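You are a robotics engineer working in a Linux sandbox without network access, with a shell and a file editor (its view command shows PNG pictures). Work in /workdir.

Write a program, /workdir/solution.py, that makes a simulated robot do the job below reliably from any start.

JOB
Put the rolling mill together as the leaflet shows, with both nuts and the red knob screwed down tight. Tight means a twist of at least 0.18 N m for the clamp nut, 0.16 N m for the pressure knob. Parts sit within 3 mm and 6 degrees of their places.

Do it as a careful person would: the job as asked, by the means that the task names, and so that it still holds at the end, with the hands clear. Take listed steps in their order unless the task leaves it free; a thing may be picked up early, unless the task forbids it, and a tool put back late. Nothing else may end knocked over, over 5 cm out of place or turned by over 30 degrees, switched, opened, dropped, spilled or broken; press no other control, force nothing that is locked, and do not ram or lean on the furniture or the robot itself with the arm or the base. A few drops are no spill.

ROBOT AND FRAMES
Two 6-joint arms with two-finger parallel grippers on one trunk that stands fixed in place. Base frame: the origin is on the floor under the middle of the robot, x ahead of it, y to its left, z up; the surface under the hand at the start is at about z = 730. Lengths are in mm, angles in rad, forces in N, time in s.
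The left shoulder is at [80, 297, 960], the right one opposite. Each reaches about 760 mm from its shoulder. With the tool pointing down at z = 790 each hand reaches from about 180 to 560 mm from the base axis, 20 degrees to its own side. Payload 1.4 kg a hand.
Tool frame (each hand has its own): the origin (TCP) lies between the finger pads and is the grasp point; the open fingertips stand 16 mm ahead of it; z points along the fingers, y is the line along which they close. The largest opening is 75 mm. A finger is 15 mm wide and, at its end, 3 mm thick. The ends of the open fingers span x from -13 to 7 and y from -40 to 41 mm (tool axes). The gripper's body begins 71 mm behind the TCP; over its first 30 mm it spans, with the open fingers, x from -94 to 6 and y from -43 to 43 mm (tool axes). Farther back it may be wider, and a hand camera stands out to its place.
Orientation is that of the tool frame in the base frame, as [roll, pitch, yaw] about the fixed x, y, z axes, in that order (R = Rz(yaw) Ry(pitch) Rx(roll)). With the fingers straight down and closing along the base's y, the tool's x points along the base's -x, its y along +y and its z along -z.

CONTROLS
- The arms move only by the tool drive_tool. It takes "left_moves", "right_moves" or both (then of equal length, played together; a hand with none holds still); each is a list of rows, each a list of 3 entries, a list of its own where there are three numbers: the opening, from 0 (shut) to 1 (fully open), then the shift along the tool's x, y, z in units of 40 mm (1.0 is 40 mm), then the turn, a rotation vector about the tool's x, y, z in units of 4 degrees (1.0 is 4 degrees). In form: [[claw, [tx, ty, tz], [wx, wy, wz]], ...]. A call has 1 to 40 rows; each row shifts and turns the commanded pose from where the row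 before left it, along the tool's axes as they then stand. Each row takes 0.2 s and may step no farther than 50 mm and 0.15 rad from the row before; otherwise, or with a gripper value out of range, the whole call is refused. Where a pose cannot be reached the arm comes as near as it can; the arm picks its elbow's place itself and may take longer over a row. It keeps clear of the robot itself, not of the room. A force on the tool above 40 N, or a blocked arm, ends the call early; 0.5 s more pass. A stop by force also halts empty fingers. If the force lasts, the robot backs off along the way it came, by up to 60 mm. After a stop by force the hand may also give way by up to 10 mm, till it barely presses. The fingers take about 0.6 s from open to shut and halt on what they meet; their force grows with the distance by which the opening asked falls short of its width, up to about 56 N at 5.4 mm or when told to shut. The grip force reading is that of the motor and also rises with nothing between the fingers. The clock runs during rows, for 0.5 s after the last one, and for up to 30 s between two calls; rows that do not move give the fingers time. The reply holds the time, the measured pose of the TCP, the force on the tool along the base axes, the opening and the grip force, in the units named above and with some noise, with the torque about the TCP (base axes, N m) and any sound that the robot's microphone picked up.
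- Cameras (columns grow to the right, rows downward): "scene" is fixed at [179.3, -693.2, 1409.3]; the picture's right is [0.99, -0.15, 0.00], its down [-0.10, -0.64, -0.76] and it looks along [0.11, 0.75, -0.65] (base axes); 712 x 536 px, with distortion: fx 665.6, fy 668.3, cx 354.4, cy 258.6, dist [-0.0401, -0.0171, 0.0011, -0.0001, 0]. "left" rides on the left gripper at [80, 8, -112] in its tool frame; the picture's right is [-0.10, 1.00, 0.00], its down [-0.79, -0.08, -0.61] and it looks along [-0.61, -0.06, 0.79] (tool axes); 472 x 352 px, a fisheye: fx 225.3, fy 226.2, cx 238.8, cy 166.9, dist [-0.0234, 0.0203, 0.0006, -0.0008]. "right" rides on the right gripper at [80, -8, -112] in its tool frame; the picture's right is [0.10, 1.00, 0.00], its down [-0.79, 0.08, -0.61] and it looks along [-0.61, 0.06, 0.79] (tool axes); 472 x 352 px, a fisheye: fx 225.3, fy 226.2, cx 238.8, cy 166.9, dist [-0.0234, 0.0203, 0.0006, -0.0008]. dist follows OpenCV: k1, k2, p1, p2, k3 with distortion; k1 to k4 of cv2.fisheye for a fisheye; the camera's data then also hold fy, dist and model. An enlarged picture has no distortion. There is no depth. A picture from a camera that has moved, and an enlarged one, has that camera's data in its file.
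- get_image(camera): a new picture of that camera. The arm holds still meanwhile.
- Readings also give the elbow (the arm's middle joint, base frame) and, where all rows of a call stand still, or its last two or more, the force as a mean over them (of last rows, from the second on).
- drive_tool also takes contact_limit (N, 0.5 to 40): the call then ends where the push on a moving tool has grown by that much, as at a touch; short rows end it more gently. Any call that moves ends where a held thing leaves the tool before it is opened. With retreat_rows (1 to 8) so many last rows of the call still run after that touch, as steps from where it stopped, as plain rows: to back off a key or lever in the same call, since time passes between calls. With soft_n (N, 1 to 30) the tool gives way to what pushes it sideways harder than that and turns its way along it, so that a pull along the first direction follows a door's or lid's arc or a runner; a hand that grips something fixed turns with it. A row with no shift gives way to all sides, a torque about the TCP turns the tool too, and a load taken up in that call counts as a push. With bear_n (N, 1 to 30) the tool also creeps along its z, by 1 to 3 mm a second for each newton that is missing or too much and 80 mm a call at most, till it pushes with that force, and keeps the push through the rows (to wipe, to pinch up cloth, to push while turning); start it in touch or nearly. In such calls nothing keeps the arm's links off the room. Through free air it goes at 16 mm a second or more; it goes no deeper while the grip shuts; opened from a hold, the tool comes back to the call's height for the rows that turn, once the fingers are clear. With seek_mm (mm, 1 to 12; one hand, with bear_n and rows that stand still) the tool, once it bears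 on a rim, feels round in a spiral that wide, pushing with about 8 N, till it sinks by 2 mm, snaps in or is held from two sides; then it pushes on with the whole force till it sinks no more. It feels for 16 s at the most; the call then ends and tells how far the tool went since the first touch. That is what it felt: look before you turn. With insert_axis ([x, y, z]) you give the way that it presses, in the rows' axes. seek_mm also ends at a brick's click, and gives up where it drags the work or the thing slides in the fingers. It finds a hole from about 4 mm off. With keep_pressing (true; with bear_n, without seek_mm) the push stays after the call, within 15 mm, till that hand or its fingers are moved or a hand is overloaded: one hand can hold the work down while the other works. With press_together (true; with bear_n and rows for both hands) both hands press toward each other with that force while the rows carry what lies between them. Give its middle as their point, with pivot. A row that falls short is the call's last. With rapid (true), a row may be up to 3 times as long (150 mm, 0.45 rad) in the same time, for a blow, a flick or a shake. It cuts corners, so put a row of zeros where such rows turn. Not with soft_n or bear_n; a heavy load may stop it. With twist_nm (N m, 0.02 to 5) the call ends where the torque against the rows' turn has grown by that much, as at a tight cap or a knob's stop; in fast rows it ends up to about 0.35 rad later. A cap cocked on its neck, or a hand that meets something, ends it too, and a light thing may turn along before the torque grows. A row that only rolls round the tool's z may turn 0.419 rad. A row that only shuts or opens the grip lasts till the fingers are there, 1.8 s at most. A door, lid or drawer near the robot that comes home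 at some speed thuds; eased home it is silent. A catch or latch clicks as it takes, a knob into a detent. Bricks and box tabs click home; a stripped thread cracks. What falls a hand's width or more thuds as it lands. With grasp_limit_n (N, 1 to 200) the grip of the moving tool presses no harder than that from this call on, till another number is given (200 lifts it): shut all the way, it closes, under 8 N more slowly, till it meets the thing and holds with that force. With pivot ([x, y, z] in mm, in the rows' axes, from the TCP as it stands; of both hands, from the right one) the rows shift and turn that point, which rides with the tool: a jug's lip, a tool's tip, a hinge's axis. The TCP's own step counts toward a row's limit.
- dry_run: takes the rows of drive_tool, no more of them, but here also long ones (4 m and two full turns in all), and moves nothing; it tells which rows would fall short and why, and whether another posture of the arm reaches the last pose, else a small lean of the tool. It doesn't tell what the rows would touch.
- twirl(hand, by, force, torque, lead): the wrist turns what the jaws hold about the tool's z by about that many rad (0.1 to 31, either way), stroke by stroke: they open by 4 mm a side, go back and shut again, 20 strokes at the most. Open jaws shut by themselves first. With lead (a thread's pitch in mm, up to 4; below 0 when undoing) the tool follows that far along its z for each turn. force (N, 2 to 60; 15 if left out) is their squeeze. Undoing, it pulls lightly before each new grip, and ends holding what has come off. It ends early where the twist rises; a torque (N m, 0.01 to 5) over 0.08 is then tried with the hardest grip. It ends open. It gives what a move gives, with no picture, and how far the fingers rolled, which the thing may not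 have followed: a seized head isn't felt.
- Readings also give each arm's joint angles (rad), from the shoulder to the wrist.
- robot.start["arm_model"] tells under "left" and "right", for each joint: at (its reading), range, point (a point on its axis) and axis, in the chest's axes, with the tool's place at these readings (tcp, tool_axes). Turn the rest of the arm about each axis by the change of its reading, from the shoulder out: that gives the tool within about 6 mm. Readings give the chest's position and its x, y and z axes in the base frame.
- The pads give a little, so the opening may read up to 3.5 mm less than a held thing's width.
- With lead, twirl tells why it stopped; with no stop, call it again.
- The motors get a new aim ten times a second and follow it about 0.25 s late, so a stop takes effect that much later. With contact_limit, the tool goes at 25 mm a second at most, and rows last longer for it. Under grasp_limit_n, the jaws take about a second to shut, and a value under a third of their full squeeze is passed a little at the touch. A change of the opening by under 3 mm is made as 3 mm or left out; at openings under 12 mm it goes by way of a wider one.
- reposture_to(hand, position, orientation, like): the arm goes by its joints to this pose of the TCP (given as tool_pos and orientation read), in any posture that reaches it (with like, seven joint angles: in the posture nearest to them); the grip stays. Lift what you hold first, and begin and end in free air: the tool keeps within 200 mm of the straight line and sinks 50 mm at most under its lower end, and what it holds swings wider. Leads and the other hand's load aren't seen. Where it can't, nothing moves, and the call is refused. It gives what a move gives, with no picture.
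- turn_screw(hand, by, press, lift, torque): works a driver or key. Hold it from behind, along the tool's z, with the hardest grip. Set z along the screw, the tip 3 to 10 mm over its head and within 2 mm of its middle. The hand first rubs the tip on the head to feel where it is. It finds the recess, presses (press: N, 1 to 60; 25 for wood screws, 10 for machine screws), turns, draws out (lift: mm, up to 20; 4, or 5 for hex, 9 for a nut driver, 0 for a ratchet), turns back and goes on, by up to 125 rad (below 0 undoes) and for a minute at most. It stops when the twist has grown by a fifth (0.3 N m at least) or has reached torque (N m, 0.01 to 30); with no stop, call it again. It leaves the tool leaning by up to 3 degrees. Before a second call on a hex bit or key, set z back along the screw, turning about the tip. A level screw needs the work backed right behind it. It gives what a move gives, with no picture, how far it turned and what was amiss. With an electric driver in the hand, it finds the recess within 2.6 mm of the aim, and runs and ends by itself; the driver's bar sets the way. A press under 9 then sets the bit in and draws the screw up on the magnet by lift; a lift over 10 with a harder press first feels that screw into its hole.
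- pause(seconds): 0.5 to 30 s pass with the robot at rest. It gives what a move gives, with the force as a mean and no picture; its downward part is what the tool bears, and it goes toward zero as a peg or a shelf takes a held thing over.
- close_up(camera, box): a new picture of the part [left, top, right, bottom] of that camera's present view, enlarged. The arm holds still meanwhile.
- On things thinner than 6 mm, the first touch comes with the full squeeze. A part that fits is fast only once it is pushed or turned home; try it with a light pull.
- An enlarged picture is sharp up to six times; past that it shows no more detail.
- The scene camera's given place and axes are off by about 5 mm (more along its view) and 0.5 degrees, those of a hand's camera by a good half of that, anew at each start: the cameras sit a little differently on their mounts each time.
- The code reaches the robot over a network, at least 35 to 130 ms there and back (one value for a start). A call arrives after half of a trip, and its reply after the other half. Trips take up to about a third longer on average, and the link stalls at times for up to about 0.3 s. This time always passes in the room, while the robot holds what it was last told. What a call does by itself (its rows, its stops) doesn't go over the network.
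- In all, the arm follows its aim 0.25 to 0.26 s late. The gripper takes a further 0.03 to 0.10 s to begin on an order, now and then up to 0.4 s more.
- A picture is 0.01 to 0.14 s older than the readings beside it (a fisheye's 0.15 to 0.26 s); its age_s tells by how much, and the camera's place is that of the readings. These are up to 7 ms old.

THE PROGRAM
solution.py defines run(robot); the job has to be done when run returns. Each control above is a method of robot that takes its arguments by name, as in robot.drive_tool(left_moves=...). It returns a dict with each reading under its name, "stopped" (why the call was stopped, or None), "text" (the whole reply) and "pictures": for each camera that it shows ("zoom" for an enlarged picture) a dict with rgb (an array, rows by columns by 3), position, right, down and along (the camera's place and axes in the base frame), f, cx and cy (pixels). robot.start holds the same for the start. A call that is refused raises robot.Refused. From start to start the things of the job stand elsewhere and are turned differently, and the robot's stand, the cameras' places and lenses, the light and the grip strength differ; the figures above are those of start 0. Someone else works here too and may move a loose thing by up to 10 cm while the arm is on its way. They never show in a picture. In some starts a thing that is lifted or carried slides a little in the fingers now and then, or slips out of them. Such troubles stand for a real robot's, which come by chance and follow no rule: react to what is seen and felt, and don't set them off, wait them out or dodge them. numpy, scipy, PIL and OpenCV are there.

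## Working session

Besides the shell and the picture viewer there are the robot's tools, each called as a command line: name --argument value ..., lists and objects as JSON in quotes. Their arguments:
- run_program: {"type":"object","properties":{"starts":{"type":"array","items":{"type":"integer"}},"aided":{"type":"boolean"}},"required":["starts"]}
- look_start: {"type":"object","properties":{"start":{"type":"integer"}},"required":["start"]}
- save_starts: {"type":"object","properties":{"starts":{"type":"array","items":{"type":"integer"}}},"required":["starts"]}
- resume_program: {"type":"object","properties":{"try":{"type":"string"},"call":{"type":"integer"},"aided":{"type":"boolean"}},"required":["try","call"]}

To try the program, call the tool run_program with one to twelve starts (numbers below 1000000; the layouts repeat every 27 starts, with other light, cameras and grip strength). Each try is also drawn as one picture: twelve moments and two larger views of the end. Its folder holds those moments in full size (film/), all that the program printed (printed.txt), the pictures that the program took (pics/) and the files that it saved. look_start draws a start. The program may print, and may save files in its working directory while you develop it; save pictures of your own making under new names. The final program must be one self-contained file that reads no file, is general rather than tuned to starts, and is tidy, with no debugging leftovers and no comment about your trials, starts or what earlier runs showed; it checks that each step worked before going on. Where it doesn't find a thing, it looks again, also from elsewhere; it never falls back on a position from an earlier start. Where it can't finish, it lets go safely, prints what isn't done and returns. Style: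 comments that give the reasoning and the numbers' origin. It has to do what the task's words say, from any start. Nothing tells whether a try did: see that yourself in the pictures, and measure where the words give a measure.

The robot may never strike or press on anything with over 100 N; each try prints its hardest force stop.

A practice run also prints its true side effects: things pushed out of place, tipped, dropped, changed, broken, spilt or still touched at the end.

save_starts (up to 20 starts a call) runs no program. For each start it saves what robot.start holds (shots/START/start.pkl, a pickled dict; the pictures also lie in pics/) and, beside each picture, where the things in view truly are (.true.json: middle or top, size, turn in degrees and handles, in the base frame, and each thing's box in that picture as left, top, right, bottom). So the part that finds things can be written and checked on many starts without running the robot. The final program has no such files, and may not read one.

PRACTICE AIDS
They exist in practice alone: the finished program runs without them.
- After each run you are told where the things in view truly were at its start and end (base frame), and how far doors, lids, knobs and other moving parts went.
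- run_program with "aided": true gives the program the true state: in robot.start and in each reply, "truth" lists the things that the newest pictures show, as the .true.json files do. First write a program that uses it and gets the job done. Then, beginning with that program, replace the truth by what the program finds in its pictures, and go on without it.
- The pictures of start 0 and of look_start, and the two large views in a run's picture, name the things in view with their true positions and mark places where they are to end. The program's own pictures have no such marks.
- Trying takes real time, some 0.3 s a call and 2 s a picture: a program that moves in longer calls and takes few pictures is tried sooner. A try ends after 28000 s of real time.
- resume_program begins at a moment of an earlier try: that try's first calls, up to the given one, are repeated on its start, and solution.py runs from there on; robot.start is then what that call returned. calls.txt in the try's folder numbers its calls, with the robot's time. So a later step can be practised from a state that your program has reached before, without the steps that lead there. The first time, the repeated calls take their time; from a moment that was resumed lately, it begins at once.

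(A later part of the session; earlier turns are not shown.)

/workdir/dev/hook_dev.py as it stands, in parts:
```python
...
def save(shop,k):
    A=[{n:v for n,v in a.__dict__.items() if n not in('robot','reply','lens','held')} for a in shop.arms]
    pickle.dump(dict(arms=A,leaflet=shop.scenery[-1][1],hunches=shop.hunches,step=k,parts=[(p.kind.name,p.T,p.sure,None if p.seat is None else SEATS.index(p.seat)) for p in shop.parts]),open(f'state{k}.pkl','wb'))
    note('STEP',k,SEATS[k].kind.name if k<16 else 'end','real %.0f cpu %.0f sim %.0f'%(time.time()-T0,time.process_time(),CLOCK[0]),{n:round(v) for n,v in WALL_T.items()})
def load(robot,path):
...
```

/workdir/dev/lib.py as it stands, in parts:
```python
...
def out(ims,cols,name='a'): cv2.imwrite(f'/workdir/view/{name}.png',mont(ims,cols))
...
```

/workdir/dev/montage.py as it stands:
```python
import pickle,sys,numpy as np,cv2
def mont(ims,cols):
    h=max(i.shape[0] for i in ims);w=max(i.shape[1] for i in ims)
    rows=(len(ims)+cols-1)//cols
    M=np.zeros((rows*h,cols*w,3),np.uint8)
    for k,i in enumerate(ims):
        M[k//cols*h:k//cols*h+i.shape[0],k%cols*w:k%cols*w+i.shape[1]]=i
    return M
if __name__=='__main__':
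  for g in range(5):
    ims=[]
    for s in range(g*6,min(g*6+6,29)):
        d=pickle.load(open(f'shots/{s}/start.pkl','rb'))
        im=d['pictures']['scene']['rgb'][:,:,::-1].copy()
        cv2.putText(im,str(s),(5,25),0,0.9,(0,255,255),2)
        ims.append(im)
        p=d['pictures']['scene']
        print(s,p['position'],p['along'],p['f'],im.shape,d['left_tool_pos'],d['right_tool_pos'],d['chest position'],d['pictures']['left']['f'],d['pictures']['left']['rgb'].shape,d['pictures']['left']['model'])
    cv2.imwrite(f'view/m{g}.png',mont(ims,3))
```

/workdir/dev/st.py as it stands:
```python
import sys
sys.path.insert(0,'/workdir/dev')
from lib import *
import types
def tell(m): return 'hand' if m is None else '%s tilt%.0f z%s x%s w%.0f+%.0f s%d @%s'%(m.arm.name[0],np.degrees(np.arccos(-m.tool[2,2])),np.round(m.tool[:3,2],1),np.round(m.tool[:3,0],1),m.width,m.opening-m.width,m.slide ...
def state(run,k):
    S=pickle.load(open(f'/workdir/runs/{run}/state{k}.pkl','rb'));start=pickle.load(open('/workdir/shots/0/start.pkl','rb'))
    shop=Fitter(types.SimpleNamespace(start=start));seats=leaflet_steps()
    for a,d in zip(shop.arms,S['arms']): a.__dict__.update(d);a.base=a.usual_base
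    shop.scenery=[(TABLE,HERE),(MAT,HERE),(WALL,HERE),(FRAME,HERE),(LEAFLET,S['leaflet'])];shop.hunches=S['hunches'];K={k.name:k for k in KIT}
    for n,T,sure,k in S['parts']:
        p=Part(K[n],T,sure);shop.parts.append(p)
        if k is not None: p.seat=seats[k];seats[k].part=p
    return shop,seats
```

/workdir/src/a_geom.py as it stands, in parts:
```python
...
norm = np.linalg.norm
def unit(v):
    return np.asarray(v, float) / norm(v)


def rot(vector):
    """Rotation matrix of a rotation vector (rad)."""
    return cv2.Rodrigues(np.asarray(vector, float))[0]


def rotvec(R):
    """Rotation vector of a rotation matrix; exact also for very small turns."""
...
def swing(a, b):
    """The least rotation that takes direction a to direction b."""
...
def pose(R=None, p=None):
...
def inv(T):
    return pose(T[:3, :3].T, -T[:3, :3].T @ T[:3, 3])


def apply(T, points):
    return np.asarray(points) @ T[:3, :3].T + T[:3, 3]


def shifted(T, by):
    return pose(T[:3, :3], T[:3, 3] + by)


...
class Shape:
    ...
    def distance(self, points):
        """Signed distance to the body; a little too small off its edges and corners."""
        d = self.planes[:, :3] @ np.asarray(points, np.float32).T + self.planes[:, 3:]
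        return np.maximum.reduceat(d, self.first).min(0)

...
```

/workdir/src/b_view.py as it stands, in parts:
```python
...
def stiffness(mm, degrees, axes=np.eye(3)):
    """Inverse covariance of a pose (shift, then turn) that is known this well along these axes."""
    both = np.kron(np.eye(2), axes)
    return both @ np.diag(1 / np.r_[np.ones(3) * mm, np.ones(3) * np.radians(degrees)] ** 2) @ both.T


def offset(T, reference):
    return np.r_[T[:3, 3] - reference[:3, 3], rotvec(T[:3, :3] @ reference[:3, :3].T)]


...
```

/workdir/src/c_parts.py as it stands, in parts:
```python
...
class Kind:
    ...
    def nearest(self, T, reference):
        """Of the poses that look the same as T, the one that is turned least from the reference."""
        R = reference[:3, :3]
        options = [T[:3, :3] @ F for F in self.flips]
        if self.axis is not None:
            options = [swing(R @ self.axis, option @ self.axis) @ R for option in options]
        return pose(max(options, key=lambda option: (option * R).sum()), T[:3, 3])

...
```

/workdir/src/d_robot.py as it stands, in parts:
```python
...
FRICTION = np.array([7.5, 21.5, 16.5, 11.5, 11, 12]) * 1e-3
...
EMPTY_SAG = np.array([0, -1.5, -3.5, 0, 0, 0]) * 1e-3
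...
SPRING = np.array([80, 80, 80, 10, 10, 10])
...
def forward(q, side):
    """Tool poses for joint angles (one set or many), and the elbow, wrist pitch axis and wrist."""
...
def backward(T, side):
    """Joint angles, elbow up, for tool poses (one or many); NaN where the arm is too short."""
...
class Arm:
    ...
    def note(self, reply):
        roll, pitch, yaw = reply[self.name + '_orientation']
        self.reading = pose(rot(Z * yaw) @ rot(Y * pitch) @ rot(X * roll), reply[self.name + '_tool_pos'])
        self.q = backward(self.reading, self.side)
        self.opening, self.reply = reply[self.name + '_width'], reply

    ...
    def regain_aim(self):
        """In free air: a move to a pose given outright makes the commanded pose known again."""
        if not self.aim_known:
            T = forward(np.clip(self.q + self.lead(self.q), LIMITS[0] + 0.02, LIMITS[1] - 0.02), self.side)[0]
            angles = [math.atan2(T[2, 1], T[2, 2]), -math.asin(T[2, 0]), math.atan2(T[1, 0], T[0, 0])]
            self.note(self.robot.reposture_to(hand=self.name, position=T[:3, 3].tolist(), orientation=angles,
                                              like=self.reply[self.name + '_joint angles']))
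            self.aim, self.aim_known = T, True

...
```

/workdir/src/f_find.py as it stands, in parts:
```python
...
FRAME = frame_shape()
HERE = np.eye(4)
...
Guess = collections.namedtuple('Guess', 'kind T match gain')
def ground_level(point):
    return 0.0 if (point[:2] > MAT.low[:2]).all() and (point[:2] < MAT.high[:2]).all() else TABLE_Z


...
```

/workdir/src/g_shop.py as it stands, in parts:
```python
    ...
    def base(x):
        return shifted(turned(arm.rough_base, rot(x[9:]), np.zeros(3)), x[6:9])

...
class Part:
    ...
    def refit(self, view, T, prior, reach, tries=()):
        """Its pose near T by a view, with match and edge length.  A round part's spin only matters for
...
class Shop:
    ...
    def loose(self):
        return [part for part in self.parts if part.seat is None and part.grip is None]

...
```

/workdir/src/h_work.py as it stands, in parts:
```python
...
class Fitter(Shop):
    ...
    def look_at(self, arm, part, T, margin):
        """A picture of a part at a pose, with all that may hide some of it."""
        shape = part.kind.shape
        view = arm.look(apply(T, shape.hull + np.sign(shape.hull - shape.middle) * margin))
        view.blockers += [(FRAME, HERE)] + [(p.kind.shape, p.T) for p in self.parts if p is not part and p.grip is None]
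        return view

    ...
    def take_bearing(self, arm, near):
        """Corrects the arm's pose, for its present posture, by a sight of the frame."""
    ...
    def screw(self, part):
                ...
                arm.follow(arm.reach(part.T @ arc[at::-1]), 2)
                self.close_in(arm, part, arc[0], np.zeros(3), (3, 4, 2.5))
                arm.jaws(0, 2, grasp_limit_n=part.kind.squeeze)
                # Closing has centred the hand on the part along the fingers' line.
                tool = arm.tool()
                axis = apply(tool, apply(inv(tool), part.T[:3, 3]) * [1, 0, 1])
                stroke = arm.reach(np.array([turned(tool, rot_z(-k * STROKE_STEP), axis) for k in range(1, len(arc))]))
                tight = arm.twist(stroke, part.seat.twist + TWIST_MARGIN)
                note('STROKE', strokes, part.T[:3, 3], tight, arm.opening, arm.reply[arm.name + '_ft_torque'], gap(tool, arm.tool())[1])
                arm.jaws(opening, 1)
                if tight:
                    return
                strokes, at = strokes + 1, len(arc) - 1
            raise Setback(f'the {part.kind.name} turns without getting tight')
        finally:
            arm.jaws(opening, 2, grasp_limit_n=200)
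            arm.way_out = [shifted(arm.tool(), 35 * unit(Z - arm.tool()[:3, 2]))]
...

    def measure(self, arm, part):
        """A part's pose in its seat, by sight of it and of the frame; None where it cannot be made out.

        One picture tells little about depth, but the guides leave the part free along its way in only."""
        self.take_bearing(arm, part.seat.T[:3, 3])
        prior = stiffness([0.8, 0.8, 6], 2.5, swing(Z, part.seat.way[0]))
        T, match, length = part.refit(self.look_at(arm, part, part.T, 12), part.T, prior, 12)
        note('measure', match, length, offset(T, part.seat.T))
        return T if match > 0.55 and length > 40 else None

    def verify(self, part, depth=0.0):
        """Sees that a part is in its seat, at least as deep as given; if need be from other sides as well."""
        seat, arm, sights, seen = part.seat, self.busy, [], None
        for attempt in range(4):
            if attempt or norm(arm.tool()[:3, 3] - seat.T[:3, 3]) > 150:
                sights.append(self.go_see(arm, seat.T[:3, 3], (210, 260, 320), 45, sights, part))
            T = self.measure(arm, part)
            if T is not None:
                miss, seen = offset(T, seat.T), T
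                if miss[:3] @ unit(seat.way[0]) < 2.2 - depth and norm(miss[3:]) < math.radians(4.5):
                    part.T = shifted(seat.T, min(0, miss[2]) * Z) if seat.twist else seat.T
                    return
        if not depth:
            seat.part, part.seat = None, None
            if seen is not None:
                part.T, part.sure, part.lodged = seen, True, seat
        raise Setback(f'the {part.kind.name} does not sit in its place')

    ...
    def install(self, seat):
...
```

```bash
cd /workdir; python - <<'E'
s=open('src/h_work.py').read()
a=s.index("    def measure(self, arm, part):");b=s.index("    def verify(self")
s=s[:a]+'''    def measure(self, arm, part):
        """A part's pose in its seat, by sight of it and of the frame; None where it cannot be made out."""
        seat = part.seat
        self.take_bearing(arm, seat.T[:3, 3])
        view = self.look_at(arm, part, part.T, 12)
        T, match, length = part.refit(view, part.T, stiffness(5, 3), 12)
        # One picture gives the distance to 3 mm only, but the guides hold the part to its way in within about 1 mm.
        sight, across = unit(T[:3, 3] - view.T[:3, 3]), swing(Z, seat.way[0])[:, :2]
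        nearer = (sight @ across) @ ((T - seat.T)[:3, 3] @ across) / (norm(sight @ across) ** 2 + 1 / 3 ** 2)
        T = part.kind.nearest(shifted(T, -nearer * sight), seat.T)
        note('measure', match, length, offset(T, seat.T), nearer)
        return T if match > 0.55 and length > 40 else None

'''+s[b:]
open('src/h_work.py','w').write(s)
E
cat > dev/mock.py <<'E'
"""Offline smoke test: ideal sight, backlash joints, no contact.  python dev/mock.py RUN [first] [fault]"""
import sys;sys.path.insert(0,'/workdir/dev')
import lib,types,traceback
from st import *
G=lib.__dict__
class World:
    Refused=RuntimeError
    def __init__(s): s.clock=0;s.calls=0
    def reply(s,stopped=None):
        r=dict(stopped=stopped,text='the commanded pose is now the measured one' if stopped else '',clock=s.clock)
        for a in s.A.values():
            T=forward(a.q,a.side)[0];n=a.name
            r.update({n+'_tool_pos':T[:3,3].tolist(),n+'_orientation':[math.atan2(T[2,1],T[2,2]),-math.asin(T[2,0]),math.atan2(T[1,0],T[0,0])],n+'_width':a.w,n+'_joint angles':[0]*7,n+'_ft_torque':[0,0,0],n+'_force':[0,0,0]})
        return r
    def tool(s,a): return a.base@forward(a.q+a.offsets,a.side)[0]
    def drive_tool(s,left_moves=None,right_moves=None,twist_nm=None,**k):
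        a=s.A['left' if left_moves else 'right'];rows=left_moves or right_moves;s.calls+=1;assert len(rows)<=40
        for claw,t,w in rows:
            assert norm(t)*40<=50 and np.radians(4*norm(w))<=.15 and 0<=claw<=1
            a.cmd=a.cmd@pose(rot(np.radians(4*np.array(w))),40*np.array(t));s.clock+=.2
            q=backward(a.cmd,a.side);assert np.isfinite(q).all()
            sag=EMPTY_SAG
            if a.held:
                h=(a.base@forward(a.q+a.offsets+np.vstack([np.zeros(6),1e-4*np.eye(6)]),a.side)[0]@a.grip)[:,2,3];sag=sag+(h[1:]-h[0])/1e-4*9.81e-6*a.held.kind.grams/SPRING
            was=s.tool(a);a.q=np.clip(a.q,q-sag-FRICTION*.8,q-sag+FRICTION*.8);T=s.tool(a);w=claw*75
            if a.held and a.held.on is not None:
                a.held.turns-=rotvec(T[:3,:3]@was[:3,:3].T)[2]/6.283;a.held.T=shifted(a.held.on.T,-min(a.held.turns,6)*Z)
                if a.held.turns>6 and twist_nm: a.cmd=forward(a.q,a.side)[0];return s.reply('twist of 0.3 N m')
            elif a.held:
                a.held.T=T@a.grip
                if FAULT and s.rng.random()<FAULT and a.held.T[2,3]>60:
                    p=a.held;a.held=None;a.w=0;at=p.T[:3,3]*[1,1,0]
                    if abs(at[:2]).max()<120: at[1]=np.sign(at[1])*170
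                    p.T=shifted(p.kind.rests[0],at+ground_level(at)*Z);print('   DROP',p.kind.name,at.round());a.cmd=forward(a.q,a.side)[0];return s.reply('the held thing left the tool')
            if a.held and w>a.w+2:
                p=a.held;a.held=None
                for seat in SEATS:
                    if seat.kind is p.kind and p.on is None and norm(np.cross(p.T[:3,3]-seat.T[:3,3],unit(seat.way[0])))<4 and norm(p.T[:3,3]-seat.T[:3,3])<seat.slide+6:
                        p.T=seat.T
                        if seat.twist: p.on=seat;p.turns=0
                        break
            if not a.held and w<a.w:
                for p in s.parts:
                    line=apply(inv(p.T)@T,[(x,y,z) for x in(-2,3) for z in(0,6,12) for y in np.arange(-a.w/2,a.w/2,.25)]).reshape(6,-1,3)
                    inside=(p.kind.shape.distance(line.reshape(-1,3))<0).reshape(6,-1).any(0)
                    if inside.any():
                        i=np.flatnonzero(inside);width=(i[-1]-i[0])*.25
                        if w<width: a.held=p;a.w=width-1;p.T=p.T if p.on else shifted(p.T,-T[:3,1]*((i[-1]+i[0])/8-len(inside)/8));a.grip=inv(T)@p.T;break
            if not a.held: a.w=w
        s.clock+=.6;return s.reply()
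    def close_up(s,camera,box):
        a=s.A[camera];T=forward(a.q,a.side)[0]@a.given_mount;s.calls+=1
        return dict(pictures=dict(zoom=dict(rgb=np.zeros((472,472,3),np.uint8),right=T[:3,0],down=T[:3,1],along=T[:3,2],position=T[:3,3],f=100.,cx=236,cy=236)))
    def get_image(s,camera): return dict(s.reply(),**s.close_up(camera,None))
    def pause(s,seconds): s.clock+=seconds;return s.reply()
def follow_up(view,shape,T,prior,reach,tries=()):
    if shape is FRAME: return HERE,.9,500
    near=[p for p in W.parts if p.kind.shape is shape and norm(p.T[:3,3]-T[:3,3])<reach+6]
    return (near[0].kind.nearest(near[0].T,T),.9,300) if near else (T,.1,300)
def search(views,kinds,known,wanted=lambda p:True):
    return [Guess(p.kind,p.T,.9,100) for p in W.parts if p.kind in kinds and wanted(p.T[:3,3]) and not any(a.held is p for a in W.A.values()) and all(sh is not p.kind.shape or norm(T[:3,3]-p.T[:3,3])>9 for sh,T in known)]
def note(tag,*w):
    if tag=='route': print('  ',w[0],' | '.join(tell(a)+' > '+tell(b) for a,b in w[1]))
    elif tag in('arc','SETBACK','jam'): print('  ',tag,*w)
G.update(follow_up=follow_up,search=search,register=lambda v:None,refine=lambda g,v:g,weigh_pixels=lambda *a:None,likely_places=lambda *a:[],note=note)
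run=sys.argv[1];first=int(sys.argv[2]) if len(sys.argv)>2 else 0;FAULT=float(sys.argv[3]) if len(sys.argv)>3 else 0
k0=min(int(f.split('state')[1][:-4]) for f in glob.glob(f'/workdir/runs/{run}/state*.pkl'))
shop,SEATS=state(run,k0);W=World();W.rng=np.random.default_rng(1);shop.robot=W
for seat in SEATS[:first]:
    if not seat.part: p=next(p for p in shop.loose() if p.kind is seat.kind);p.T=shifted(seat.T,-6*Z*bool(seat.twist));p.seat=seat;seat.part=p
W.parts=[types.SimpleNamespace(kind=p.kind,T=p.T,on=None) for p in shop.parts]
W.A={a.name:types.SimpleNamespace(name=a.name,side=a.side,q=a.q,cmd=a.aim,w=a.opening,held=None,base=a.base,offsets=a.offsets,given_mount=a.given_mount) for a in shop.arms}
for a in shop.arms: a.robot=W
for k,seat in enumerate(SEATS):
    if k>=first:
        t=time.process_time();c=W.clock;ok=shop.install(seat);print(k,seat.kind.name,'ok' if ok else 'FAILED','cpu %.0f sim %.0f'%(time.process_time()-t,W.clock-c),flush=True)
print('total sim',W.clock,'calls',W.calls)
E
OMP_NUM_THREADS=1 timeout 550 python dev/mock.py 020_start1 2>&1 | cut -c1-230
```

```text
   short bearing block l tilt33 z[ 0.5  0.1 -0.8] x[-0.8 -0.1 -0.6] w24+22 s0 @[ 17. 306.  24.] > l tilt30 z[ 0.5  0.  -0.9] x[-0.9  0.  -0.5] w24+16 s6 @[-14. -44.  62.]
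0 short bearing block ok cpu 4 sim 55
   short bearing block l tilt15 z[ 0.2  0.  -1. ] x[-1.  -0.1 -0.3] w24+22 s0 @[  95. -124.   17.] > l tilt15 z[ 0.3  0.  -1. ] x[-1.   0.  -0.3] w24+16 s6 @[14. 44. 56.]
1 short bearing block ok cpu 1 sim 62
   plain roller l tilt28 z[-0.3  0.4 -0.9] x[-0.4 -0.9 -0.2] w34+9 s0 @[-151.  187.   28.] > l tilt33 z[ 0.5 -0.3 -0.8] x[ 0.1  1.  -0.2] w34+16 s12 @[-3.  6. 58.]
2 plain roller ok cpu 2 sim 70
   tall bearing block l tilt2 z[ 0. -0. -1.] x[-0.8  0.5 -0. ] w24+22 s0 @[ 90. 114.  36.] > l tilt0 z[ 0.  0. -1.] x[-1.  0. -0.] w24+16 s0 @[ -3. -44.  94.]
3 tall bearing block ok cpu 4 sim 57
   tall bearing block l tilt1 z[-0.  0. -1.] x[-1.  0.  0.] w24+22 s0 @[-139.  -51.   29.] > l tilt0 z[ 0.  0. -1.] x[-1.  0. -0.] w24+16 s6 @[-15.  44.  88.]
4 tall bearing block ok cpu 3 sim 53
   dimpled roller l tilt16 z[ 0.  -0.3 -1. ] x[ 0.   1.  -0.3] w34+22 s0 @[-43. 231.  27.] > l tilt21 z[-0.3 -0.3 -0.9] x[-0.1  1.  -0.2] w34+16 s0 @[ 2.  6. 92.]
5 dimpled roller ok cpu 2 sim 55
   pressure yoke r tilt13 z[ 0.2  0.1 -1. ] x[-0.8 -0.5 -0.2] w26+22 s0 @[ 182. -409.   19.] > r tilt15 z[ 0.   0.3 -1. ] x[-0.  -1.  -0.3] w26+16 s0 @[ -0.  -4. 121.]
6 pressure yoke ok cpu 1 sim 54
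   steel gear l tilt18 z[ 0.2  0.3 -1. ] x[0.6 0.7 0.3] w37+22 s0 @[ -58. -142.   28.] > l tilt21 z[ 0.3  0.3 -0.9] x[-0.1  1.   0.2] w37+16 s0 @[ -2. -70.  60.]
7 steel gear ok cpu 20 sim 60
   steel gear r tilt19 z[ 0.3  0.1 -0.9] x[-0.9 -0.4 -0.3] w14+22 s0 @[ 234. -226.   15.] > r tilt15 z[-0.3  0.  -1. ] x[-1.   0.   0.3] w14+22 s0 @[-111. -140.   25.]
   steel gear l tilt0 z[ 0. -0. -1.] x[-0.  1. -0.] w37+22 s0 @[-110. -143.   23.] > l tilt0 z[-0.  0. -1.] x[ 0.  1. -0.] w37+16 s0 @[  0. -68.  92.]
8 steel gear ok cpu 24 sim 100
   gear guard r tilt19 z[-0.1 -0.3 -0.9] x[-0.   0.9 -0.3] w52+22 s0 @[  55. -277.   97.] > r tilt15 z[-0.   0.3 -1. ] x[ 0.  -1.  -0.3] w52+16 s0 @[  0. -96. 106.]
the fingers did not close squarely on the gear guard
   SETBACK the fingers did not close squarely on the gear guard
   gear guard r tilt19 z[-0.1 -0.3 -0.9] x[-0.   0.9 -0.3] w52+22 s0 @[  55. -277.   97.] > r tilt15 z[-0.   0.3 -1. ] x[ 0.  -1.  -0.3] w52+16 s0 @[  0. -96. 106.]
the fingers did not close squarely on the gear guard
   SETBACK the fingers did not close squarely on the gear guard
   gear guard r tilt19 z[-0.1 -0.3 -0.9] x[-0.   0.9 -0.3] w52+22 s0 @[  55. -277.   97.] > r tilt15 z[-0.   0.3 -1. ] x[ 0.  -1.  -0.3] w52+16 s0 @[  0. -96. 106.]
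the fingers did not close squarely on the gear guard
   SETBACK the fingers did not close squarely on the gear guard
   gear guard r tilt19 z[-0.1 -0.3 -0.9] x[-0.   0.9 -0.3] w52+22 s0 @[  55. -277.   97.] > r tilt15 z[-0.   0.3 -1. ] x[ 0.  -1.  -0.3] w52+16 s0 @[  0. -96. 106.]
the fingers did not close squarely on the gear guard
   SETBACK the fingers did not close squarely on the gear guard
   gear guard r tilt19 z[-0.1 -0.3 -0.9] x[-0.   0.9 -0.3] w52+22 s0 @[  55. -277.   97.] > r tilt15 z[-0.   0.3 -1. ] x[ 0.  -1.  -0.3] w52+16 s0 @[  0. -96. 106.]
the fingers did not close squarely on the gear guard
   SETBACK the fingers did not close squarely on the gear guard
   gear guard r tilt19 z[-0.1 -0.3 -0.9] x[-0.   0.9 -0.3] w52+22 s0 @[  55. -277.   97.] > r tilt15 z[-0.   0.3 -1. ] x[ 0.  -1.  -0.3] w52+16 s0 @[  0. -96. 106.]
the fingers did not close squarely on the gear guard
   SETBACK the fingers did not close squarely on the gear guard
   gear guard r tilt19 z[-0.1 -0.3 -0.9] x[-0.   0.9 -0.3] w52+22 s0 @[  55. -277.   97.] > r tilt15 z[-0.   0.3 -1. ] x[ 0.  -1.  -0.3] w52+16 s0 @[  0. -96. 106.]
the fingers did not close squarely on the gear guard
   SETBACK the fingers did not close squarely on the gear guard
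   gear guard r tilt19 z[-0.1 -0.3 -0.9] x[-0.   0.9 -0.3] w52+22 s0 @[  55. -277.   97.] > r tilt15 z[-0.   0.3 -1. ] x[ 0.  -1.  -0.3] w52+16 s0 @[  0. -96. 106.]
the fingers did not close squarely on the gear guard
   SETBACK the fingers did not close squarely on the gear guard
9 gear guard FAILED cpu 8 sim 236
   hand wheel l tilt36 z[ 0.5  0.2 -0.8] x[-0.8 -0.1 -0.6] w71+4 s0 @[164. -91.  13.] > l tilt45 z[ 0.  -0.7 -0.7] x[-0.  -0.7  0.7] w71+4 s0 @[-0. 76. 56.]
10 hand wheel ok cpu 1 sim 63
   feed rest r tilt1 z[-0.  0. -1.] x[-0.4 -0.9  0. ] w34+22 s0 @[-124.   20.   46.] > r tilt0 z[ 0.  0. -1.] x[-0.5 -0.9 -0. ] w34+22 s0 @[-126. -160.   47.]
the fingers did not close squarely on the feed rest
   SETBACK the fingers did not close squarely on the feed rest
   feed rest r tilt1 z[-0.  0. -1.] x[-0.4 -0.9  0. ] w34+22 s0 @[-124.   20.   46.] > r tilt0 z[ 0.  0. -1.] x[-0.5 -0.9 -0. ] w34+22 s0 @[-126. -160.   47.]
the fingers did not close squarely on the feed rest
   SETBACK the fingers did not close squarely on the feed rest
   feed rest r tilt1 z[-0.  0. -1.] x[-0.4 -0.9  0. ] w34+22 s0 @[-124.   20.   46.] > r tilt0 z[ 0.  0. -1.] x[-0.5 -0.9 -0. ] w34+22 s0 @[-126. -160.   47.]
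the fingers did not close squarely on the feed rest
   SETBACK the fingers did not close squarely on the feed rest
   feed rest r tilt1 z[-0.  0. -1.] x[-0.4 -0.9  0. ] w34+22 s0 @[-124.   20.   46.] > r tilt0 z[ 0.  0. -1.] x[-0.5 -0.9 -0. ] w34+22 s0 @[-126. -160.   47.]
the fingers did not close squarely on the feed rest
   SETBACK the fingers did not close squarely on the feed rest
   feed rest r tilt1 z[-0.  0. -1.] x[-0.4 -0.9  0. ] w34+22 s0 @[-124.   20.   46.] > r tilt0 z[ 0.  0. -1.] x[-0.5 -0.9 -0. ] w34+22 s0 @[-126. -160.   47.]
the fingers did not close squarely on the feed rest
   SETBACK the fingers did not close squarely on the feed rest
   feed rest r tilt1 z[-0.  0. -1.] x[-0.4 -0.9  0. ] w34+22 s0 @[-124.   20.   46.] > r tilt0 z[ 0.  0. -1.] x[-0.5 -0.9 -0. ] w34+22 s0 @[-126. -160.   47.]
the fingers did not close squarely on the feed rest
   SETBACK the fingers did not close squarely on the feed rest
   feed rest r tilt1 z[-0.  0. -1.] x[-0.4 -0.9  0. ] w34+22 s0 @[-124.   20.   46.] > r tilt0 z[ 0.  0. -1.] x[-0.5 -0.9 -0. ] w34+22 s0 @[-126. -160.   47.]
the fingers did not close squarely on the feed rest
   SETBACK the fingers did not close squarely on the feed rest
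   feed rest r tilt1 z[-0.  0. -1.] x[-0.4 -0.9  0. ] w34+22 s0 @[-124.   20.   46.] > r tilt0 z[ 0.  0. -1.] x[-0.5 -0.9 -0. ] w34+22 s0 @[-126. -160.   47.]
the fingers did not close squarely on the feed rest
   SETBACK the fingers did not close squarely on the feed rest
11 feed rest FAILED cpu 230 sim 344
   bridge plate r tilt14 z[ 0.   0.2 -1. ] x[ 0.  -1.  -0.2] w58+17 s0 @[ -34. -260.   19.] > r tilt15 z[ 0.   0.3 -1. ] x[-0.  -1.  -0.3] w58+16 s0 @[ -0. -15. 135.]
12 bridge plate ok cpu 1 sim 48
   clamp nut l tilt29 z[-0.2 -0.5 -0.9] x[-0.3 -0.8  0.5] w24+22 s0 @[83. 53. 19.] > l tilt30 z[ 0.4  0.2 -0.9] x[0.8 0.4 0.5] w24+16 s0 @[ 22. -44. 157.]
   arc left 240 0.0
13 clamp nut ok cpu 8 sim 235
   clamp nut l tilt2 z[-0. -0. -1.] x[-0.9 -0.4  0. ] w24+22 s0 @[182. 158.  12.] > l tilt0 z[-0. -0. -1.] x[ 0.7  0.7 -0. ] w24+16 s0 @[-23.  42. 158.]
   arc left 240 0.0
14 clamp nut ok cpu 3 sim 221
   pressure knob r tilt8 z[ 0.1 -0.1 -1. ] x[-0.2 -1.   0.1] w36+22 s0 @[  76. -206.   26.] > r tilt75 z[-0.5  0.8 -0.3] x[-0.1  0.2  1. ] w36+16 s0 @[  3.  -5. 176.]
   arc left 232 0.0
15 pressure knob ok cpu 2 sim 229
total sim 1941.6000000002355 calls 919
```

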